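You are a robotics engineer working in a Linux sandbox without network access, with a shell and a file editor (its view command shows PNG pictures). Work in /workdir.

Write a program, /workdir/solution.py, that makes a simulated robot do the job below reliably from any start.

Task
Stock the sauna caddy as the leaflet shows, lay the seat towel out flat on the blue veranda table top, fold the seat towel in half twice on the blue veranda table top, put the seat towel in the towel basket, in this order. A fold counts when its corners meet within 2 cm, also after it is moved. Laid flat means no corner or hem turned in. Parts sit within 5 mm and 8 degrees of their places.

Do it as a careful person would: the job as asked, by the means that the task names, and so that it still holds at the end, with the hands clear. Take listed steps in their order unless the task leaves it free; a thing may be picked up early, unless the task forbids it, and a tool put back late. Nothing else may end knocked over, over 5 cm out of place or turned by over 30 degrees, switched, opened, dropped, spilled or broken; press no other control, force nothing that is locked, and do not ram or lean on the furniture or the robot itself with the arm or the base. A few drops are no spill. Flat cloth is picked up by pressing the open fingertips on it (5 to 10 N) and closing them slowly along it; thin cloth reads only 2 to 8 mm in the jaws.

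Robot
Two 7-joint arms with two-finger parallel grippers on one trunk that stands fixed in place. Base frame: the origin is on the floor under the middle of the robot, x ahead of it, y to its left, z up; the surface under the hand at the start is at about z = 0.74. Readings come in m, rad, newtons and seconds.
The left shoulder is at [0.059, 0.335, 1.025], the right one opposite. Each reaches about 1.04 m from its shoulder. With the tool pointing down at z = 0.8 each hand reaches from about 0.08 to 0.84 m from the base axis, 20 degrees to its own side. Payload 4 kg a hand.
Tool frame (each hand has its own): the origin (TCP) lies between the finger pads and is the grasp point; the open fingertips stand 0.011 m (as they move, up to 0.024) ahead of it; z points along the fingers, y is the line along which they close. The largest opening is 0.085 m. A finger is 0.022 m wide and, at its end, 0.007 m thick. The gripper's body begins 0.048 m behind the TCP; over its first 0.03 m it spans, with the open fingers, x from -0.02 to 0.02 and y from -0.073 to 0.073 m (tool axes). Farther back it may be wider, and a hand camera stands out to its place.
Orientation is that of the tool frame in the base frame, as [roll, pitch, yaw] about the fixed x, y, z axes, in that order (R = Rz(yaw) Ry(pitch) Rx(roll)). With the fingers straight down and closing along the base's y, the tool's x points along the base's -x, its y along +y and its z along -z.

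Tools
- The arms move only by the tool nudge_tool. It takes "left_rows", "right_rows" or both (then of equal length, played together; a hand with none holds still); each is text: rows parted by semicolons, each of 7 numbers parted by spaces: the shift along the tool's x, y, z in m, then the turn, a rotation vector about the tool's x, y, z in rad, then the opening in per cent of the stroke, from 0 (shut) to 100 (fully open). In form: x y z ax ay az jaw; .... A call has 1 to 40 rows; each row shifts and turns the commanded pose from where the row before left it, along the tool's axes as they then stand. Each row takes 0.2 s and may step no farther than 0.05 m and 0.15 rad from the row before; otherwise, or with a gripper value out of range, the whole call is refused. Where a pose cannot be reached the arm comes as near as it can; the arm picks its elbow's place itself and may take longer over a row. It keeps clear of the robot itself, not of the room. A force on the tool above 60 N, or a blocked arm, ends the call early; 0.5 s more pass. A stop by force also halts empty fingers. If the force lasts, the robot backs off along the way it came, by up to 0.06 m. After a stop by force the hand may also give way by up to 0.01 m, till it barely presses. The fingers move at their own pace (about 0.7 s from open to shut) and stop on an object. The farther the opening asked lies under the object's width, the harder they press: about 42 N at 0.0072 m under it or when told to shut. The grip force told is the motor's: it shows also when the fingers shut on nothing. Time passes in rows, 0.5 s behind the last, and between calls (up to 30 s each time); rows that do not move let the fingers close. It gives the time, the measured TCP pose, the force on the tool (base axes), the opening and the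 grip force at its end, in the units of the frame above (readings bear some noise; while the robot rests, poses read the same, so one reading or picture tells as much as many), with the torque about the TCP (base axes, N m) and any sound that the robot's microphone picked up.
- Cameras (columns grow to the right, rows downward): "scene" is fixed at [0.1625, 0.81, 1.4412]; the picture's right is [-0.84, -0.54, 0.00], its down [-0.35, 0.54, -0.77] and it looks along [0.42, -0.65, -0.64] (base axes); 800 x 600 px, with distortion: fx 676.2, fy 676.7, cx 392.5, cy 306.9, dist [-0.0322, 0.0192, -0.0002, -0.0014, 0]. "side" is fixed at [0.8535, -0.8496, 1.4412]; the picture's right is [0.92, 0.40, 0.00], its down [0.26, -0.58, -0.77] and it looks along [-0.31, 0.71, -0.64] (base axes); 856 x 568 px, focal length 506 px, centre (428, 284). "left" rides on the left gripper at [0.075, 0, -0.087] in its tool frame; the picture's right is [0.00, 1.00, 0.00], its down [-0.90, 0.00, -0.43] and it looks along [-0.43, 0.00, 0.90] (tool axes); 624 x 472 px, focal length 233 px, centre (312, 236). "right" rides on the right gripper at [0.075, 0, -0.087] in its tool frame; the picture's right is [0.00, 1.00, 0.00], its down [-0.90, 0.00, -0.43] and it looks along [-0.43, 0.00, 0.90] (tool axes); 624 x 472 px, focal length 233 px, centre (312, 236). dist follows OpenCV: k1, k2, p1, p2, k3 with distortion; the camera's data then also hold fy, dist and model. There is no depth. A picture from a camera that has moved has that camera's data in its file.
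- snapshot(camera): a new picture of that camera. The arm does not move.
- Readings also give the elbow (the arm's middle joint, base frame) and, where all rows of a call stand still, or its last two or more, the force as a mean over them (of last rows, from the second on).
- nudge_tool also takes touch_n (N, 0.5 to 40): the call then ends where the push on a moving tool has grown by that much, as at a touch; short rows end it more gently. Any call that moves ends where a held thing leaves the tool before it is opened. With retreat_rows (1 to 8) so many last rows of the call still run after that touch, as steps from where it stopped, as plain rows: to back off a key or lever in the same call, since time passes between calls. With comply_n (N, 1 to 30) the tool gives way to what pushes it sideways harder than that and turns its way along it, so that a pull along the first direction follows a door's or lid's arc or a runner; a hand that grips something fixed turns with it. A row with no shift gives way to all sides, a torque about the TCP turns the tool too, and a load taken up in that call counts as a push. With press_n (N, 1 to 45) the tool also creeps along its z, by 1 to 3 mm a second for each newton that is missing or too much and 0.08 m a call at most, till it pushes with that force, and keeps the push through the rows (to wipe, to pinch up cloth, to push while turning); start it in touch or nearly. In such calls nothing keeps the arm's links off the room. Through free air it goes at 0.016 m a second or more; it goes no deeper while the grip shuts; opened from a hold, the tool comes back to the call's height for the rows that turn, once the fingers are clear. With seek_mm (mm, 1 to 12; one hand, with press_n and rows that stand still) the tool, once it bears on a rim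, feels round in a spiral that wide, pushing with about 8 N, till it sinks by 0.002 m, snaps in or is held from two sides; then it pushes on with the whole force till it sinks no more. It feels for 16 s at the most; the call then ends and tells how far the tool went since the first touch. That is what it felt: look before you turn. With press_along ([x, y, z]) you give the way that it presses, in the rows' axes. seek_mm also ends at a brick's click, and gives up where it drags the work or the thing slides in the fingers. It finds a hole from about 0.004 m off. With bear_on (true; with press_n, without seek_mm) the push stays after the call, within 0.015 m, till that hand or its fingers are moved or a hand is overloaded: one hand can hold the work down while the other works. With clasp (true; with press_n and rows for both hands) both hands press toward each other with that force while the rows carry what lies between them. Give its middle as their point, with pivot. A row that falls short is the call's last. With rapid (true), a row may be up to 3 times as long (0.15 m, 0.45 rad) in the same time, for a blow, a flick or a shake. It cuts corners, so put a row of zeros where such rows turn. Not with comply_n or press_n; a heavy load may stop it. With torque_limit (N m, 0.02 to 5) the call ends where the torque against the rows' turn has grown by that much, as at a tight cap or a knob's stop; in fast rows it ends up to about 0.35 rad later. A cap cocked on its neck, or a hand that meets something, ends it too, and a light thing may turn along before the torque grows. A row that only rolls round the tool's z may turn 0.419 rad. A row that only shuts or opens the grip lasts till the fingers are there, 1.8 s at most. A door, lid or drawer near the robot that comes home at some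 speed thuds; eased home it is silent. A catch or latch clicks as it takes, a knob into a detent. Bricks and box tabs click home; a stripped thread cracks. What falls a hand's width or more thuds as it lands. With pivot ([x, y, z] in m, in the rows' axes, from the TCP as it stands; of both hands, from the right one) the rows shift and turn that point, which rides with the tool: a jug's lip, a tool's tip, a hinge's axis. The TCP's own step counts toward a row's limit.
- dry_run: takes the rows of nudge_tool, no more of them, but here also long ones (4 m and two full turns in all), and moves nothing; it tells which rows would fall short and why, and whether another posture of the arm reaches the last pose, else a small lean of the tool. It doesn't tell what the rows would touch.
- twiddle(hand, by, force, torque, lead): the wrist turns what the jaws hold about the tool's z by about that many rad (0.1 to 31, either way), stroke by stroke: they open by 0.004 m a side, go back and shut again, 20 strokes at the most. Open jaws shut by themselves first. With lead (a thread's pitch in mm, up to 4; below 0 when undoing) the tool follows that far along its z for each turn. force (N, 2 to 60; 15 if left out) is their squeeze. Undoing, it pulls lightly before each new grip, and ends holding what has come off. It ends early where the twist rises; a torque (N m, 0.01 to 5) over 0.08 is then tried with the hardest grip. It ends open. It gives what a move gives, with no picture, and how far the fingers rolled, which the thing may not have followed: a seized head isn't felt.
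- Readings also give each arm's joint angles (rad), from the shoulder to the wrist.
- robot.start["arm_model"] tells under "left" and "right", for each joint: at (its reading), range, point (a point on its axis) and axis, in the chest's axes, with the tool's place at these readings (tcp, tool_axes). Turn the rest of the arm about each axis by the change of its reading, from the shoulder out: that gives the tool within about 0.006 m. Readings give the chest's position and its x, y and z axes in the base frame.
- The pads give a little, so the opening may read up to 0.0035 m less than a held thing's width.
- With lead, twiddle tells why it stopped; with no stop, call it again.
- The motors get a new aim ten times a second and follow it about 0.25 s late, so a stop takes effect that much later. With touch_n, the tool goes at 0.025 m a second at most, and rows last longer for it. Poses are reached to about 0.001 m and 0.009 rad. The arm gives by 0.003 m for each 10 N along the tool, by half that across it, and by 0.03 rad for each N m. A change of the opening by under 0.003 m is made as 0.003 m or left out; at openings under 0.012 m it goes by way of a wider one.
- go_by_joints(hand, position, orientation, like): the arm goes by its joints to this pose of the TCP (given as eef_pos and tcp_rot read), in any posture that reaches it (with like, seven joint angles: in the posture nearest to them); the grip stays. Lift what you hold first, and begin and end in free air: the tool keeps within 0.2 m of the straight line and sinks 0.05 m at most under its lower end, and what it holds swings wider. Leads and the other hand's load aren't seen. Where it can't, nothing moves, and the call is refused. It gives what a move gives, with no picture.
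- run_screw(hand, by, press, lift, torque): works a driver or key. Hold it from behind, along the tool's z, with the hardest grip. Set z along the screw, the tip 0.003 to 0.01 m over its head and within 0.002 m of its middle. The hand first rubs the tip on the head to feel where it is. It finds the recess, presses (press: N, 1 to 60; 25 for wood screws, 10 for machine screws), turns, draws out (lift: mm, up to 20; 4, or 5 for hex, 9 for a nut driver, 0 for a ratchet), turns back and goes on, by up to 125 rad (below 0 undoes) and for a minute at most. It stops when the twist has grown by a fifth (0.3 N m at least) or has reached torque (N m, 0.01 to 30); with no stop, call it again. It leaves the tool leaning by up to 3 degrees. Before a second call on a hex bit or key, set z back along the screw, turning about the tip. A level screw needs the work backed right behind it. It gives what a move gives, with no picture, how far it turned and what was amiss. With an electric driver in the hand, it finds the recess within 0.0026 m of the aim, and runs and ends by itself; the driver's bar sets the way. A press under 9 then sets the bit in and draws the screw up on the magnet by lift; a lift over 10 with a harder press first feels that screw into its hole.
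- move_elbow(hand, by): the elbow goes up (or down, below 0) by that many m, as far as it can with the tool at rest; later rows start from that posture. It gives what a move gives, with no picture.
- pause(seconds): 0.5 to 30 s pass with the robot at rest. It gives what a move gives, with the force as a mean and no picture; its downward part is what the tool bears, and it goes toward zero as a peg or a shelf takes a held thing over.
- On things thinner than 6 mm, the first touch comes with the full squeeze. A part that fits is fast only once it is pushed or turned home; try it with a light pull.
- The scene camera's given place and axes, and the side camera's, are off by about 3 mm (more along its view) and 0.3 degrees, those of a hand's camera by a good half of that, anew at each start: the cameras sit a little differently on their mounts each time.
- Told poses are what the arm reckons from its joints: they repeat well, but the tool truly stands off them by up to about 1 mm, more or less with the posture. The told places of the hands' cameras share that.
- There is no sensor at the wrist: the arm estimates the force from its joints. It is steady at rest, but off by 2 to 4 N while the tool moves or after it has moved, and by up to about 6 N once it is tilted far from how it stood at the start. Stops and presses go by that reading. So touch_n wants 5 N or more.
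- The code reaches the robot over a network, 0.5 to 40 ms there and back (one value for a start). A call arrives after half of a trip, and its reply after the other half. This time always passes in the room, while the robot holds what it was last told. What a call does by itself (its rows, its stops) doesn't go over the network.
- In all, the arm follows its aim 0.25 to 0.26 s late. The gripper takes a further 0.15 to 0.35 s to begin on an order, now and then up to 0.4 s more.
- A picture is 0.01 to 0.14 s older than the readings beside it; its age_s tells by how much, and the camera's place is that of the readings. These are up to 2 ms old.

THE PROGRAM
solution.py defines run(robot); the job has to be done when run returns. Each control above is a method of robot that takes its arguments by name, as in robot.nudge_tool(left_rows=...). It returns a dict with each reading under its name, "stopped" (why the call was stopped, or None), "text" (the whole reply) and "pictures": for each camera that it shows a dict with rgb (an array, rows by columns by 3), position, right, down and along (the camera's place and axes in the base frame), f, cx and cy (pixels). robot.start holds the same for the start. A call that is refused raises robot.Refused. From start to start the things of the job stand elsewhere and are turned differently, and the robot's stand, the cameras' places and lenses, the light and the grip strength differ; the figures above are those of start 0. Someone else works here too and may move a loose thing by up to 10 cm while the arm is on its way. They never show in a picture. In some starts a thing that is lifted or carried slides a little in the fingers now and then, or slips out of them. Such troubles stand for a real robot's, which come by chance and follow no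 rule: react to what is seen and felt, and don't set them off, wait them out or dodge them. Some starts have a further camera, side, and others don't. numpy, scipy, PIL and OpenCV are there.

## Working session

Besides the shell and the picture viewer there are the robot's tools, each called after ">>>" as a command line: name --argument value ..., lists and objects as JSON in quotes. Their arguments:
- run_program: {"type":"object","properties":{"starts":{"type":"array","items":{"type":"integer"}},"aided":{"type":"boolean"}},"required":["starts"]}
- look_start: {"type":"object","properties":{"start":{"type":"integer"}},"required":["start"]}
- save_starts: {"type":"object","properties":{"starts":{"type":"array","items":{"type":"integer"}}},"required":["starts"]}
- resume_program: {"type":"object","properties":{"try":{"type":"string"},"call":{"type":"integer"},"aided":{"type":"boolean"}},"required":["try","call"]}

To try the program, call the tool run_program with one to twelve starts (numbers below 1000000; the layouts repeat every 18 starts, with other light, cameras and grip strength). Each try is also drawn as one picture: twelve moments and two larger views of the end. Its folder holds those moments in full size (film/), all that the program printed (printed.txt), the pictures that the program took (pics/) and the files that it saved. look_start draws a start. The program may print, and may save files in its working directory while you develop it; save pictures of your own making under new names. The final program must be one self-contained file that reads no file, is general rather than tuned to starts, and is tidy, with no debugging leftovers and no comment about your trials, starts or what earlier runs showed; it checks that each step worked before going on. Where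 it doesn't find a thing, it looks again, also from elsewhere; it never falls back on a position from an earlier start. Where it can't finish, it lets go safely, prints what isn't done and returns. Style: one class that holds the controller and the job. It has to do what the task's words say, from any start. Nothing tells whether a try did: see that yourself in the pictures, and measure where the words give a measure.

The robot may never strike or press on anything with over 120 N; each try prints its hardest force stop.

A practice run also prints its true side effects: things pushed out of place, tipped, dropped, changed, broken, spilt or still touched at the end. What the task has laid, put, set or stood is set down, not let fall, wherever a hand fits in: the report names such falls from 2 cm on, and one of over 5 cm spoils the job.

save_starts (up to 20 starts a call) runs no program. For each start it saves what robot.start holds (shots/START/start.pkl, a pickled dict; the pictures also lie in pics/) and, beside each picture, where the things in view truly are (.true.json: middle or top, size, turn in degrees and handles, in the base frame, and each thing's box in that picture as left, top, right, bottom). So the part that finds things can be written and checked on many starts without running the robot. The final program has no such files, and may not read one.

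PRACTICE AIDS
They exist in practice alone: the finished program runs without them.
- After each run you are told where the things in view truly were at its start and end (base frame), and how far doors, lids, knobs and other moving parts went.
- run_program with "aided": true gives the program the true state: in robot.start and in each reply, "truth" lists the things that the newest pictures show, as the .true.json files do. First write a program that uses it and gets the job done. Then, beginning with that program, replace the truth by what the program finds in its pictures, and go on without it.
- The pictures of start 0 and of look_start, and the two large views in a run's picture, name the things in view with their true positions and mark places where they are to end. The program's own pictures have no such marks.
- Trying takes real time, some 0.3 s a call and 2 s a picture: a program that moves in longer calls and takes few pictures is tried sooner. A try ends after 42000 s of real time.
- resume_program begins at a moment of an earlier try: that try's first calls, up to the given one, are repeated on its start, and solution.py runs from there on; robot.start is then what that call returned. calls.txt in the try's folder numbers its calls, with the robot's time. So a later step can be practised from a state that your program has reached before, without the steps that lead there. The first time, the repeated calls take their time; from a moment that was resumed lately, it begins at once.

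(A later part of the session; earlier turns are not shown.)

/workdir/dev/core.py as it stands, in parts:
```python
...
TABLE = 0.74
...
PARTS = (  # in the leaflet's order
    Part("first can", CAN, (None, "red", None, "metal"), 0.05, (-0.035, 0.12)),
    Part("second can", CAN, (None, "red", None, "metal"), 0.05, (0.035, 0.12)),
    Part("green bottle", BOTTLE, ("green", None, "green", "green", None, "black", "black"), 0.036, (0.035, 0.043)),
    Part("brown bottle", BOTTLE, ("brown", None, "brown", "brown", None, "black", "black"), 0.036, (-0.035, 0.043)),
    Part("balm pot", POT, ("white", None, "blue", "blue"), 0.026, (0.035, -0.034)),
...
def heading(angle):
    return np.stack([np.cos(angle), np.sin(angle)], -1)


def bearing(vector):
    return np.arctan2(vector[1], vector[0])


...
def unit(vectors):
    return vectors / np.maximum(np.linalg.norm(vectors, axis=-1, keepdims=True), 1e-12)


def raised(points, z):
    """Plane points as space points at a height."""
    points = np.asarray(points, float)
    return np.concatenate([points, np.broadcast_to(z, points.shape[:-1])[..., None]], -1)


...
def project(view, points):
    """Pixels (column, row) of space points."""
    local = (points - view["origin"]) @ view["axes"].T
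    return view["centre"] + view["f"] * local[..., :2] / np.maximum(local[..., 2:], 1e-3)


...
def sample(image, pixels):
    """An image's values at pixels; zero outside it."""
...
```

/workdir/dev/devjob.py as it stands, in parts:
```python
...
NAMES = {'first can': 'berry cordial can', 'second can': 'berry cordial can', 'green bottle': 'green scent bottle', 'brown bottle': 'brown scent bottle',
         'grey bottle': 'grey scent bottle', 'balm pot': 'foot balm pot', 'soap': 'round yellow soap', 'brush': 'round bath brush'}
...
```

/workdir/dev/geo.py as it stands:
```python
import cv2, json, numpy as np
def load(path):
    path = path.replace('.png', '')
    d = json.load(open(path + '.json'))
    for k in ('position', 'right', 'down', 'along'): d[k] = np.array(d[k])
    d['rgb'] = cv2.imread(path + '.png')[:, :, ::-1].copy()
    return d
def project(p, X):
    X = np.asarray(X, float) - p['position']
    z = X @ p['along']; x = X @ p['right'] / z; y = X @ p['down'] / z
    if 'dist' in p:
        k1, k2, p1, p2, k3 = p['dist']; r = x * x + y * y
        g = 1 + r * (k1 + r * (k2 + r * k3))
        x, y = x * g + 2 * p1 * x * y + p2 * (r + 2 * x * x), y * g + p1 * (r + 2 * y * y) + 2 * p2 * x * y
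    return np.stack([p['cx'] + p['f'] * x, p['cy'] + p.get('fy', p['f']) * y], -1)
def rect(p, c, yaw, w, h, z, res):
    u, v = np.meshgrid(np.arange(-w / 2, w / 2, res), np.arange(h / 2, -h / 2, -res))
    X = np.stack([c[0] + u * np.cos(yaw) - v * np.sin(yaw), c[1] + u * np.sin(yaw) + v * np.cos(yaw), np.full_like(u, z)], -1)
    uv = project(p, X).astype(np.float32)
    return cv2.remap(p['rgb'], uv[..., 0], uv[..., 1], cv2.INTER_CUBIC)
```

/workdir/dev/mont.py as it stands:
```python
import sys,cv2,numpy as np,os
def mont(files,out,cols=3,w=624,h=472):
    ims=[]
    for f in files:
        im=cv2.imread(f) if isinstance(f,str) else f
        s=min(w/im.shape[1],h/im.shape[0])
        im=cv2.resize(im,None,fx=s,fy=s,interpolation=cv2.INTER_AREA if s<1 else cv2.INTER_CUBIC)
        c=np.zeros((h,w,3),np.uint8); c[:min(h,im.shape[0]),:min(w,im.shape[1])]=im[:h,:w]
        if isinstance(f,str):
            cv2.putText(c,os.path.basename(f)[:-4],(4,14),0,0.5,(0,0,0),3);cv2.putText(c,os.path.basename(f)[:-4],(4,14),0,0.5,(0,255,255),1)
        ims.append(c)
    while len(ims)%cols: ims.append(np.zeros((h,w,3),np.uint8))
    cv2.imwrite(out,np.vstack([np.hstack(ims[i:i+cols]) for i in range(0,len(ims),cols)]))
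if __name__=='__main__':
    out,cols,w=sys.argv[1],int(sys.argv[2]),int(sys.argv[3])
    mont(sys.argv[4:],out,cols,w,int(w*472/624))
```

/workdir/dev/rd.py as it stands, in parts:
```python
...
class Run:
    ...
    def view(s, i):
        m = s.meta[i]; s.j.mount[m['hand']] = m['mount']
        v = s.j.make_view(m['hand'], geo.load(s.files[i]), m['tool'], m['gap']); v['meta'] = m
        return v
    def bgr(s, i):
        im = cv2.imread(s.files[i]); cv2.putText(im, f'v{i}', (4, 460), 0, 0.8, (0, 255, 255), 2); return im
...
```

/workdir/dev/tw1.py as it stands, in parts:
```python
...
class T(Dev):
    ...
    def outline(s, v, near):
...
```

```bash
cd /workdir; ls -lt --time-style=full-iso runs | head -4; for d in $(ls -d runs/00[78]*); do echo $d; cut -c1-220 $d/log.txt; done
```

```text
total 76
drwxr-xr-x 4 agent agent 4096 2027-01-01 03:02:08.842973853 +0000 008_start6
drwxr-xr-x 4 agent agent 4096 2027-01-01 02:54:49.814955335 +0000 007_start3
drwxr-xr-x 4 agent agent 4096 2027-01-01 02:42:18.290923637 +0000 006_start3
runs/007_start3
[2 v0 t208 r1] (np.float64(0.62), np.float64(0.1)) (0.04, 0.015, 0.0)
[8 v1 t220 r22] touch left [0.485 0.142] 0.27 tip z 0.7426 [1.0, 0.5, 2.3]
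[9 v1 t225 r48] shut 0.0095 [1.0, 0.3, 8.1] 0.7665
[12 v3 t228 r67] hang1 open 0.1 top 1.201 [[0.513, 0.065, 1.107], [0.515, 0.093, 0.836], [0.45, 0.0, 0.759], [0.478, 0.067, 0.963]] w 0.0095 0.0853
  [14] !! left hand out of reach, approached as far as the arm can: row 3 (row 3: joint 6 at its end (1 is at the shoulder); short by 0.024 m and 0.0 rad)
  [15] !! right hand out of reach, approached as far as the arm can: row 7 (row 7: the arm would meet the other arm; short by 0.029 m and 0.0 rad)
[16 v4 t232 r88] kite1 open 0.09 top 1.204 [[0.512, 0.017, 1.11], [0.509, 0.04, 0.839], [0.457, -0.046, 0.762], [0.481, 0.014, 0.966]] w 0.0095 0.0853
[16 v4 t232 r88] tip [ 0.5095 -0.055 ] [-0.152   0.9884] 152.98733465206158
  [17] !! right hand out of reach, approached as far as the arm can: row 2 (row 2: the arm would meet the other arm; short by 0.035 m and 0.052 rad)
  [18] !! right hand out of reach, approached as far as the arm can: row 1 (row 1: the arm would meet the other arm; short by 0.041 m and 0.052 rad)
  [19] !! right hand out of reach, approached as far as the arm can: row 1 (row 1: the arm would meet the other arm; short by 0.041 m and 0.035 rad)
[19 v4 t236 r102] touch right [ 0.507 -0.04 ] 0.15 tip z 1.0163 [1.8, -1.4, 0.0]
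  [20] !! right hand out of reach, approached as far as the arm can: row 1 (row 1: the arm would meet the other arm; short by 0.021 m and 0.087 rad)
[20 v4 t236 r104] shut 0.0401 [1.6, -1.4, 0.1] 1.0388
  [23] STOP stopped in row 1 (left hand): the arm was blocked (hand on the other arm); the commanded pose is now the measured one
  [23] !! right hand out of reach, approached as far as the arm can: row 1 (row 1: the arm would meet the other arm; short by 0.016 m and 0.0 rad)
[25 v7 t239 r115] hang2 open 0.16 top 0.832 [[0.546, 0.067, 0.748], [0.507, 0.065, 0.741], [0.447, -0.048, 0.743], [0.461, 0.015, 0.756]] w 0.0598 0.015
  [27] !! right hand out of reach, approached as far as the arm can: row 1 (row 1: the arm would meet the other arm; short by 0.03 m and 0.0 rad)
[29 v8 t243 r119] kite2 open 0.16 top 0.832 [[0.546, 0.067, 0.748], [0.507, 0.065, 0.741], [0.447, -0.048, 0.743], [0.461, 0.015, 0.756]] w 0.0853 0.0
[29 v8 t243 r119] tip [0.514 0.095] [-0.1899 -0.9818] 138.37471297210288
[32 v8 t248 r137] touch left [0.511 0.08 ] -0.19 tip z 0.7495 [1.7, -0.1, 2.8]
[33 v8 t257 r211] shut 0.0075 [-0.6, -0.9, 7.5] 0.7724
[36 v10 t259 r229] two open 0.13 top 1.063 [[0.543, 0.326, 0.95], [0.479, 0.34, 0.741], [0.362, 0.257, 0.741], [0.483, 0.36, 0.877]] w 0.0027 0.0
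[38 v10 t262 r243] stretch True 0.4997 0.479 [1.5, 0.5, 0.0] [0.6, -0.3, 0.5]
[39 v11 t262 r244] taut open 0.14 top 1.064 [[0.541, 0.371, 0.952], [0.475, 0.378, 0.741], [0.364, 0.271, 0.741], [0.478, 0.404, 0.878]] w 0.0027 0.0
[46 v14 t273 r285] laid open 0.16 top 0.823 [[0.451, 0.39, 0.756], [0.457, 0.378, 0.741], [0.345, 0.263, 0.741], [0.413, 0.423, 0.748]] w 0.0853 0.0853
runs/008_start6
[2 v0 t181 r1] (np.float64(0.57), np.float64(0.0)) (0.035, 0.028, 1.57)
[8 v1 t193 r20] touch left [0.436 0.043] 0.29 tip z 0.7424 [1.1, -0.3, 1.1]
[9 v1 t198 r46] shut 0.0092 [1.5, 0.9, 7.0] 0.7665
[12 v3 t201 r62] hang1 open 0.08 top 1.199 [[0.455, -0.033, 1.105], [0.439, 0.002, 0.834], [0.421, -0.05, 0.754], [0.384, -0.024, 0.97]] w 0.0092 0.0851
  [14] !! left hand out of reach, approached as far as the arm can: row 1 (row 1: joint 6 at its end (1 is at the shoulder); short by 0.021 m and 0.0 rad)
  [15] !! right hand out of reach, approached as far as the arm can: row 6 (row 6: the arm would meet the other arm; short by 0.022 m and 0.017 rad)
[16 v4 t204 r71] kite1 open 0.08 top 1.199 [[0.456, -0.035, 1.105], [0.448, -0.008, 0.832], [0.418, -0.063, 0.753], [0.385, -0.032, 0.968]] w 0.0092 0.0851
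[16 v4 t204 r71] tip [ 0.3935 -0.128 ] [0.218  0.9759] 125.57355491910313
  [17] !! right hand out of reach, approached as far as the arm can: row 2 (row 2: the arm would meet the other arm; short by 0.012 m and 0.105 rad)
  [18] !! right hand out of reach, approached as far as the arm can: row 1 (row 1: the arm would meet the other arm; short by 0.016 m and 0.105 rad)
  [19] !! right hand out of reach, approached as far as the arm can: row 1 (row 1: the arm would meet the other arm; short by 0.02 m and 0.122 rad)
[19 v4 t207 r86] touch right [ 0.4   -0.101] -1.79 tip z 1.0054 [-0.5, -0.2, 0.7]
  [20] !! right hand out of reach, approached as far as the arm can: row 1 (row 1: the arm would meet the other arm; short by 0.006 m and 0.122 rad)
[20 v4 t208 r89] shut 0.0347 [-0.5, -0.2, 0.7] 1.0286
  [23] STOP stopped in row 2 (left hand): the arm was blocked (arm near the other arm); the commanded pose is now the measured one
  [23] !! right hand out of reach, approached as far as the arm can: row 1 (row 1: the arm would meet the other arm; short by 0.016 m and 0.0 rad)
[25 v7 t211 r100] hang2 open 0.17 top 0.826 [[0.51, 0.038, 0.741], [0.43, 0.016, 0.741], [0.408, -0.051, 0.741], [0.359, -0.056, 0.741]] w 0.0599 0.0
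  [27] !! right hand out of reach, approached as far as the arm can: row 1 (row 1: the arm would meet the other arm; short by 0.029 m and 0.0 rad)
[29 v8 t214 r104] kite2 open 0.17 top 0.826 [[0.51, 0.038, 0.741], [0.43, 0.016, 0.741], [0.408, -0.051, 0.741], [0.359, -0.056, 0.741]] w 0.0851 0.0
[29 v8 t214 r104] tip [0.509  0.0355] [-0.524  -0.8517] 97.06170612106277
[32 v8 t220 r121] touch left [0.494 0.012] 1.02 tip z 0.742 [-0.1, 0.8, 1.7]
[33 v8 t228 r164] shut 0.002 [0.1, -0.2, 5.3] 0.7658
[36 v10 t231 r182] two open 0.2 top 1.049 [[0.458, 0.224, 1.044], [0.407, 0.139, 0.741], [0.434, -0.043, 0.741], [0.405, 0.225, 0.794]] w 0.002 0.0
[38 v10 t233 r197] stretch True 0.49960000000000004 0.479 [-0.1, -0.3, -0.7] [-0.4, 1.5, -0.1]
[39 v11 t233 r198] taut open 0.23 top 1.051 [[0.457, 0.269, 1.047], [0.402, 0.171, 0.741], [0.442, -0.036, 0.741], [0.425, 0.271, 0.797]] w 0.002 0.0
[46 v14 t243 r233] laid open 0.32 top 0.806 [[0.312, 0.277, 0.763], [0.404, 0.173, 0.741], [0.443, -0.034, 0.741], [0.476, 0.284, 0.743]] w 0.0851 0.0851
```

```bash
cd /workdir; ls runs/008_start6/pics | grep png | tr '\n' ' '; python3 dev/mont.py v/a.png 4 480 $(ls runs/008_start6/pics/*.png | tail -20 | awk 'NR!=1&&NR!=2&&NR!=6&&NR!=7&&NR!=8&&NR!=9&&NR!=17&&NR!=18')
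```

```text
192_left.png 194_right.png 197_right.png 204_left.png 206_right.png 207_scene.png 210_right.png 215_right.png 218_right.png 219_left.png 220_scene.png 223_left.png 229_left.png 231_left.png 232_scene.png 234_left.png 235_scene.png 237_left.png 238_right.png 241_right.png 242_scene.png 
```

View /workdir/v/a.png

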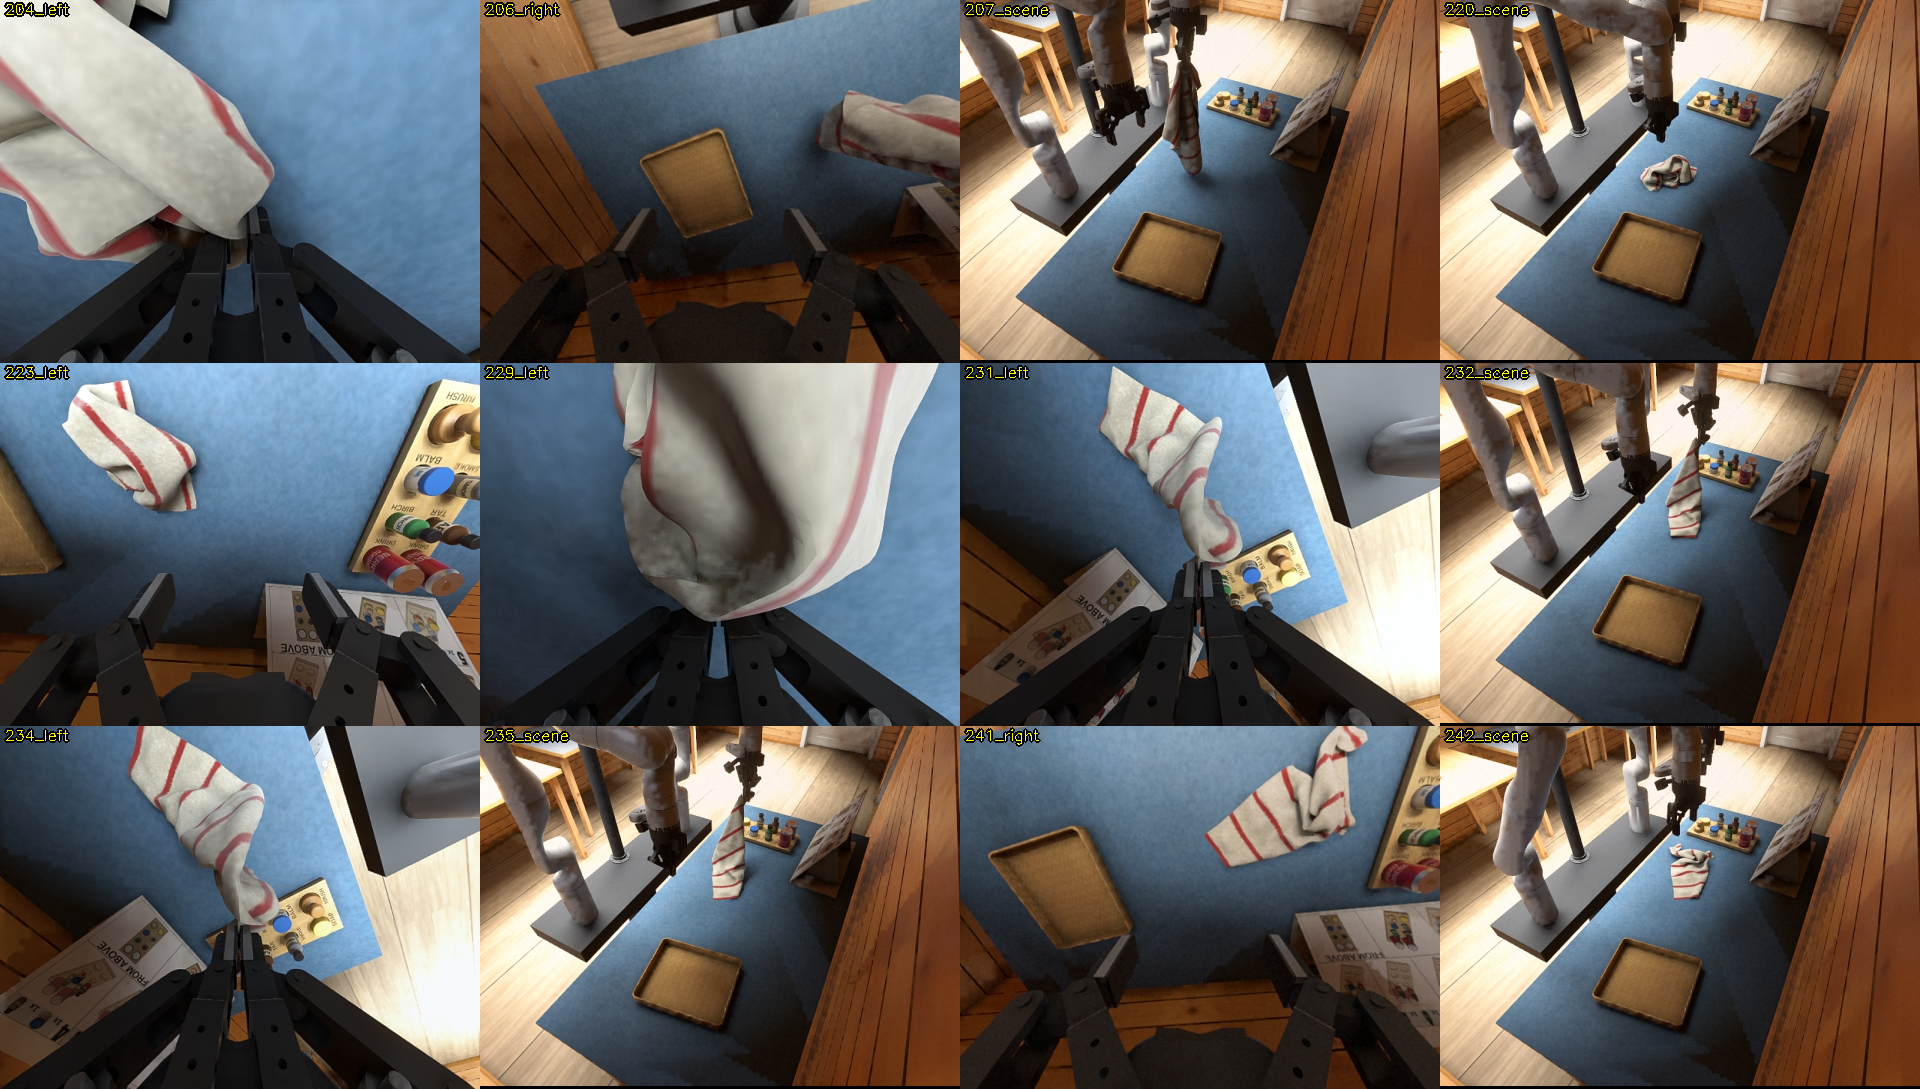

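```bash
cd /workdir; grep -h -c "left the tool" runs/006_*/log.txt | tr '\n' ' '; for s in 0 2 9 10 16; do echo "== $s"; grep -E "hover|lifted|above|over|down|STOP|!!|after" runs/006_start$s/log.txt | python3 -c "
import sys,re
out=[]
for l in sys.stdin:
    m=re.match(r'\[\d+ v(\d+) .*?\] (\w+) (.*)',l)
    if not m: out.append('  '+l.strip()[:70]); continue
    v,k,r=m.groups(); b=re.findall(r'\[(.*?)\]',r)
    if k=='hover': out.append('\n'+r.split('[')[0]+' v'+v+' p'+b[0].split()[4])
    elif k=='down': out.append(' DOWN '+b[0].split()[2])
    elif k=='after': out.append(' aft '+r.split()[-1])
    else: x=b[0].split(); out.append(f' ({x[0]},{x[2]})')
print(''.join(out))"; done
```

```text
0 1 0 1 0 0 0 0 0 0 == 0

first can  v8 p0. (0.2,-0.6) (0.2,-1.) (0.4,-1.4) DOWN 3.3 aft 0.42
second can  v15 p-0.2 (0.8,-0.) (0.8,-1.) (1.2,-1.2) DOWN 16. aft 0.34
green bottle  v22 p-0.2 (-4.,4.4) (-1.2,0.) (-1.8,2.) DOWN 4.1 aft 0.56
brown bottle  v29 p0. (-8.,7.2) (-1.2,-0.) (6.,-6.4) DOWN 14.6 aft 0.55
balm pot  v36 p0. (-0.4,2.2) (-1.2,2.6) (-2.2,3.2) DOWN 3.5 aft 0.58
grey bottle  v43 p0. (-2.2,3.2) (-2.,3.2) (-3.,4.2) DOWN 16.3 aft 0.54
soap  v50 p0. (-2.2,2.8) (-2.2,2.4) (-2.,2.4) DOWN 16.8 aft 0.53
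brush  v57 p0. (-1.,1.4) (-1.4,1.6) (-1.,1.2) DOWN 16. aft 0.28
== 2

first can  v8 p0.
first can  v10 p0. (-0.4,0.2) (-0.6,-0.) (-1.8,1.6) DOWN 3.5 aft 0.41
second can  v17 p0. (-0.2,0.8) (-0.8,0.8) (-2.2,2.4) DOWN 3.4 aft 0.44
green bottle  v24 p0. (-0.6,-0.2) (0.2,-1.4) (8.,-2.6) DOWN 18.1 aft 0.16
brown bottle  v31 p0. (-4.,5.8) (-1.2,0.4) (8.6,-8.4) DOWN 19.1 aft 0.2
balm pot  v38 p0. (-2.8,3.) (-2.8,3.2) (8.6,-4.6) DOWN 17.6 aft 0.36
grey bottle  v45 p0. (-4.4,5.4) (-1.4,0.6) (0.8,-1.8) DOWN 4.8 aft 0.55
soap  v52 p0. (-1.,2.) (-1.8,3.2) (-0.8,2.8) DOWN 4.1 aft 0.54
brush  v59 p0. (-1.2,2.) (-1.8,2.4) (7.4,-4.) DOWN 17.5 aft 0.14
== 9

first can  v8 p0. (-0.4,0.4) (-0.6,0.2) (-0.6,0.8) DOWN 4.1 aft 0.44
second can  v15 p0. (-0.8,0.4) (-1.,2.) (-0.,0.8) DOWN 3.5 aft 0.37
green bottle  v22 p0. (-13.2,-3.) (0.8,-1.) (-4.2,5.4) DOWN 17.8 aft 0.36
brown bottle  v29 p0. (-2.6,3.6) (-0.8,0.6) (-0.8,0.4) DOWN 4.8 aft 0.47
balm pot  v36 p0. (-2.2,4.) (-1.6,4.) (7.,-10.6) DOWN -3.3 aft 0.42
grey bottle  v43 p0. (-3.4,4.6) (-2.8,4.) (-6.6,7.6) DOWN 18.5 aft 0.2  [127] !! heard: thud
soap  v50 p0. (-2.2,2.2) (-2.4,2.4) (-1.,1.2) DOWN 3.7 aft 0.56
brush  v57 p0. (-1.2,1.8) (-1.8,2.4) (-1.4,2.2) DOWN 4.3 aft 0.45
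== 10

first can  v8 p0. (0.2,1.) (0.6,0.6) (0.6,0.8) DOWN 4.6 aft 0.5
second can  v15 p0. (-1.,0.6) (-1.,0.8) (-1.,1.) DOWN 3.8 aft 0.37
green bottle  v22 p0. (-1.6,1.8) (-4.8,3.4) (-6.8,5.) DOWN 18. aft 0.32
brown bottle  v29 p0. (-1.4,2.4) (-2.4,2.4) (-2.6,4.2) DOWN 15.7 aft 0.41
balm pot  v36 p0. (-1.,4.6) (-0.8,4.2) (12.6,-9.2) DOWN 0.5 aft 0.43
grey bottle  v43 p0. (-3.4,5.2) (-3.4,5.2) (-3.2,4.6) DOWN 4.5 aft 0.46
soap  v50 p0. (-0.8,2.2) (-2.,3.) (-0.,0.8) DOWN 3.7 aft 0.56
brush  v57 p0. (-1.2,1.) (-1.8,1.6) (-1.4,1.4) DOWN 3.5 aft 0.41
== 16

first can  v8 p0. (0.,-1.) (-0.,-1.) (-0.8,-0.) DOWN 4.1 aft 0.46
second can  v15 p0. (0.8,-1.4) (-0.2,0.) (-0.,0.2) DOWN 4.5 aft 0.46
green bottle  v22 p0. (-2.,2.) (2.6,-2.2) (6.8,-6.8) DOWN 17.7 aft 0.19
brown bottle  v29 p0. (-1.8,1.6) (-3.4,4.) (-4.8,5.2) DOWN 17.1 aft 0.43
balm pot  v36 p0. (-3.,3.4) (-3.4,3.4) (4.6,-2.6) DOWN 23.2 aft 0.41
grey bottle  v43 p0. (-4.4,6.6) (-0.8,1.8) (3.6,3.4) DOWN 30.7 aft 0.15
soap  v50 p0. (-2.,2.) (-2.,2.2) (-1.6,2.2) DOWN 17.8 aft 0.29
brush  v57 p0. (-0.8,1.4) (-1.,2.2) (-1.4,2.) DOWN 19.2 aft 0.3
```

```bash
cd /workdir/dev; cat > t5.py <<'E'
from rd import *
from devjob import NAMES
import re
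for d in sorted(glob.glob('/workdir/runs/006_*')):
    meta = pickle.load(open(d + '/views.pkl', 'rb')); out = []
    for l in open(d + '/log.txt'):
        m = re.match(r'\[\d+ v(\d+) .*?\] (\w+) (.*)', l)
        if not m: continue
        v, k, r = m.groups(); v = int(v)
        if k == 'hover': name = r.split('[')[0].strip(); seq = []
        if k in ('low', 'lifted', 'above', 'over'):
            place, axes = meta[v]['tool']
            c = [t for t in meta[v]['truth'] if t['name'] == NAMES[name]]
            if not c: continue
            t = min(c, key=lambda t: np.linalg.norm(t['centre'] - place))
            loc = (t['centre'] - place) @ axes * 1000
            if k == 'low': ref = loc
            else: seq.append((round(loc[0] - ref[0]), round(loc[2] - ref[2]), t['tilt']))
            if k == 'over' and max(max(abs(a), abs(b), abs(c)) for a, b, c in seq) > 1.6: out.append(f'{name} v{v} {seq}')
    print(d[-8:], out)
E
python3 t5.py
```

```text
6_start0 []
6_start1 ['green bottle v26 [(0, 0, 1), (0, 3, 2), (0, 3, 1)]', 'soap v59 [(0, 1, 0), (0, 2, 0), (0, 1, 0)]']
_start10 ['balm pot v40 [(0, 1, 0), (0, 0, 0), (6, -10, 29)]']
_start13 []
_start15 ['first can v12 [(0, 5, 1), (0, 4, 0), (0, 4, 0)]', 'second can v19 [(0, 0, 0), (0, 2, 0), (1, 3, 0)]']
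_start16 ['balm pot v40 [(0, 0, 0), (0, 0, 0), (-5, -7, 21)]', 'grey bottle v47 [(-1, 0, 1), (-1, 0, 0), (0, -6, 11)]']
6_start2 ['balm pot v42 [(0, 0, 0), (0, 0, 0), (-1, -11, 17)]']
6_start3 []
6_start6 ['soap v54 [(-1, 1, 1), (0, 1, 0), (0, 2, 1)]', 'brush v61 [(0, 0, 1), (0, 2, 0), (0, 1, 0)]']
6_start9 ['brown bottle v33 [(0, 1, 0), (-1, 1, 1), (0, 2, 0)]', 'balm pot v40 [(0, 2, 0), (0, 2, 0), (4, -8, 20)]', 'grey bottle v47 [(0, 1, 0), (1, 2, 1), (0, 1, 0)]']
```

```bash
cd /workdir/dev; python3 - <<'E'
from rd import *
ims=[]
for s in (0,1,2,6,9,15):
    r=Run(f'006_start{s}')
    ims+=[r.bgr(i)[:400] for i in (1,2,3)]
mont(ims,'/workdir/v/a.png',3,624,330)
cv2.imwrite('/workdir/v/a.png',np.vstack([np.hstack([i[:330] for i in ims[k:k+3]]) for k in range(0,18,3)]))
E
```

```text
(no output)
```

View /workdir/v/a.png

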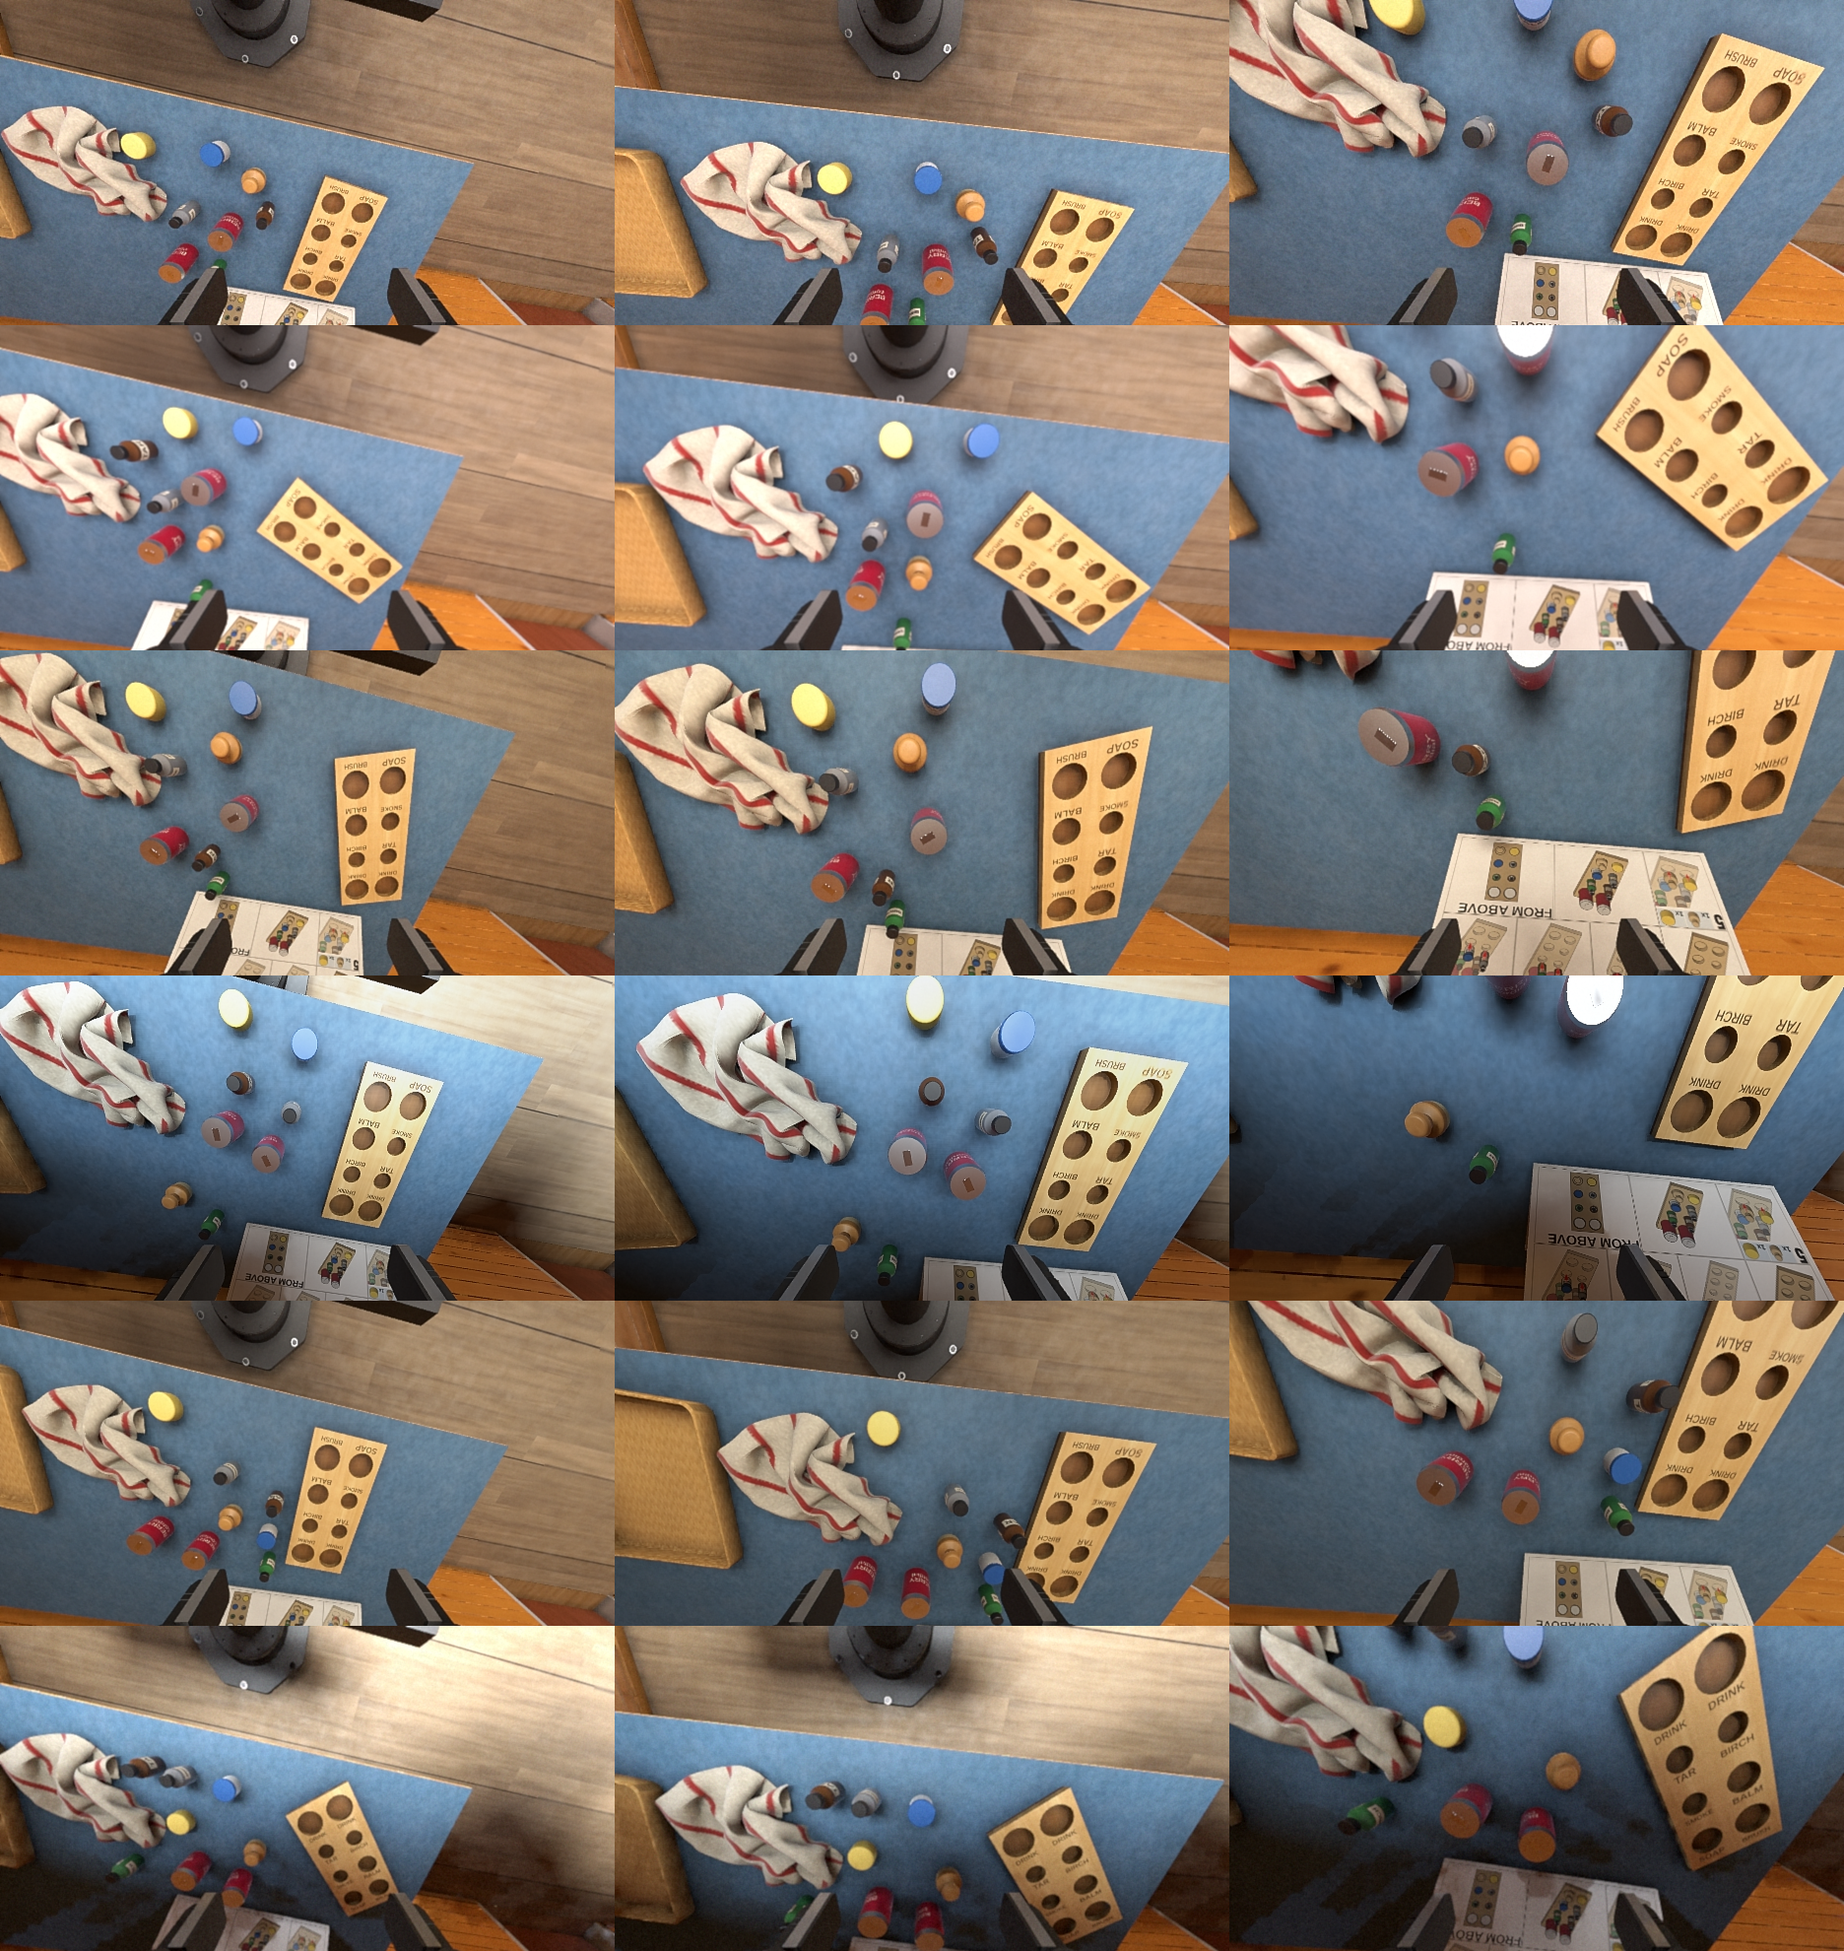

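```bash
cd /workdir/dev; cat > t6.py <<'E'
from rd import *
from devjob import NAMES
import collections
def skin(part):
    rows = []
    for (r0, h0), (r1, h1), colour in zip(part.outline, part.outline[1:], part.colours):
        if colour:
            L = np.hypot(r1 - r0, h1 - h0)
            for sh in ((0.5,) if L < 0.02 else (0.2, 0.5, 0.8)):
                for a in (-0.8, 0, 0.8):
                    rows.append((colour, r0 + sh * (r1 - r0), a, h0 + sh * (h1 - h0), (h1 - h0) / L, (r0 - r1) / L))
    r, h = part.outline[-1]
    for a in np.arange(6) * np.pi / 3: rows.append((part.colours[-1], 0.65 * r, a, h, 0, 1))
    return rows
S = collections.defaultdict(list)
for d in sorted(glob.glob('/workdir/runs/006_*')):
    run = Run(d)
    for i in (0, 1, 2, 3, 7):
        v = run.view(i)
        for p in PARTS[1:]:
            for t in v['meta']['truth']:
                if t['name'] != NAMES[p.name]: continue
                foot = raised(t['centre'][:2], TABLE); az = bearing(v['origin'][:2] - foot[:2])
                for c, r, a, h, nr, nz in skin(p):
                    P = foot + raised(r * heading(az + a), h); n = raised(nr * heading(az + a), nz)
                    if n @ unit(v['origin'] - P) > 0.3 and sample(v['free'], project(v, P[None]))[0] > 0.5:
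                        S[c + ('_top' if nz == 1 else '')].append(sample(v['rgb'], project(v, P[None]))[0])
pickle.dump(dict(S), open('/tmp/cols.pkl', 'wb'))
im = np.full((900, 1800, 3), 255, np.uint8)
for k, (c, x) in enumerate(sorted(S.items())):
    x = np.array(x) + 0.02; f = np.c_[np.log(x[:, 0] / x[:, 1]), np.log(x[:, 2] / x[:, 1]), np.log(x.max(1))]
    print(c, len(x), *[np.round(np.percentile(f[:, j], (5, 25, 50, 75, 95)), 2) for j in range(3)])
E
python3 t6.py
```

```text
black 279 [-0.41 -0.12  0.03  0.16  0.34] [-0.4  -0.2  -0.08  0.01  0.11] [-2.15 -1.86 -1.6  -1.34 -0.85]
black_top 784 [-0.08  0.    0.07  0.15  0.27] [-0.18 -0.07 -0.01  0.04  0.13] [-1.91 -1.55 -1.37 -1.18 -0.76]
blue 41 [-0.55 -0.44 -0.33 -0.06  0.01] [0.05 0.16 0.4  0.47 0.54] [-1.16 -0.88 -0.63 -0.51 -0.32]
blue_top 235 [-0.61 -0.51 -0.43 -0.28 -0.15] [0.19 0.35 0.41 0.46 0.51] [-0.53 -0.31 -0.22 -0.06 -0.  ]
brown 406 [-0.09  0.12  0.31  0.43  0.52] [-0.51 -0.39 -0.16  0.    0.14] [-1.76 -1.43 -1.16 -0.93 -0.67]
green 595 [-0.72 -0.6  -0.53 -0.4  -0.16] [-0.64 -0.53 -0.41 -0.21  0.05] [-1.78 -1.38 -1.1  -0.85 -0.59]
grey 376 [-0.17 -0.06 -0.01  0.05  0.14] [-0.11 -0.02  0.03  0.08  0.16] [-1.36 -0.97 -0.8  -0.57 -0.36]
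metal_top 522 [0.   0.22 0.37 0.47 0.55] [-0.66 -0.5  -0.3  -0.09  0.  ] [-0.89 -0.76 -0.55 -0.39  0.01]
red 525 [0.42 0.69 1.08 1.33 1.61] [-0.    0.15  0.27  0.38  0.48] [-1.22 -0.9  -0.69 -0.5  -0.3 ]
white 127 [-0.09 -0.03  0.03  0.06  0.16] [-0.11 -0.06 -0.02  0.03  0.1 ] [-1.   -0.76 -0.55 -0.39 -0.19]
wood 476 [0.19 0.28 0.34 0.38 0.49] [-0.66 -0.56 -0.49 -0.42 -0.29] [-1.09 -0.74 -0.39 -0.16  0.01]
wood_top 265 [0.23 0.29 0.33 0.36 0.41] [-0.62 -0.56 -0.51 -0.46 -0.34] [-0.72 -0.25 -0.14 -0.03  0.02]
yellow 162 [0.   0.1  0.15 0.2  0.31] [-0.79 -0.69 -0.62 -0.48 -0.07] [-1.02 -0.77 -0.58 -0.39 -0.18]
yellow_top 247 [-0.01  0.    0.02  0.1   0.15] [-0.73 -0.57 -0.49 -0.33 -0.05] [-0.14 -0.04  0.01  0.02  0.02]
```

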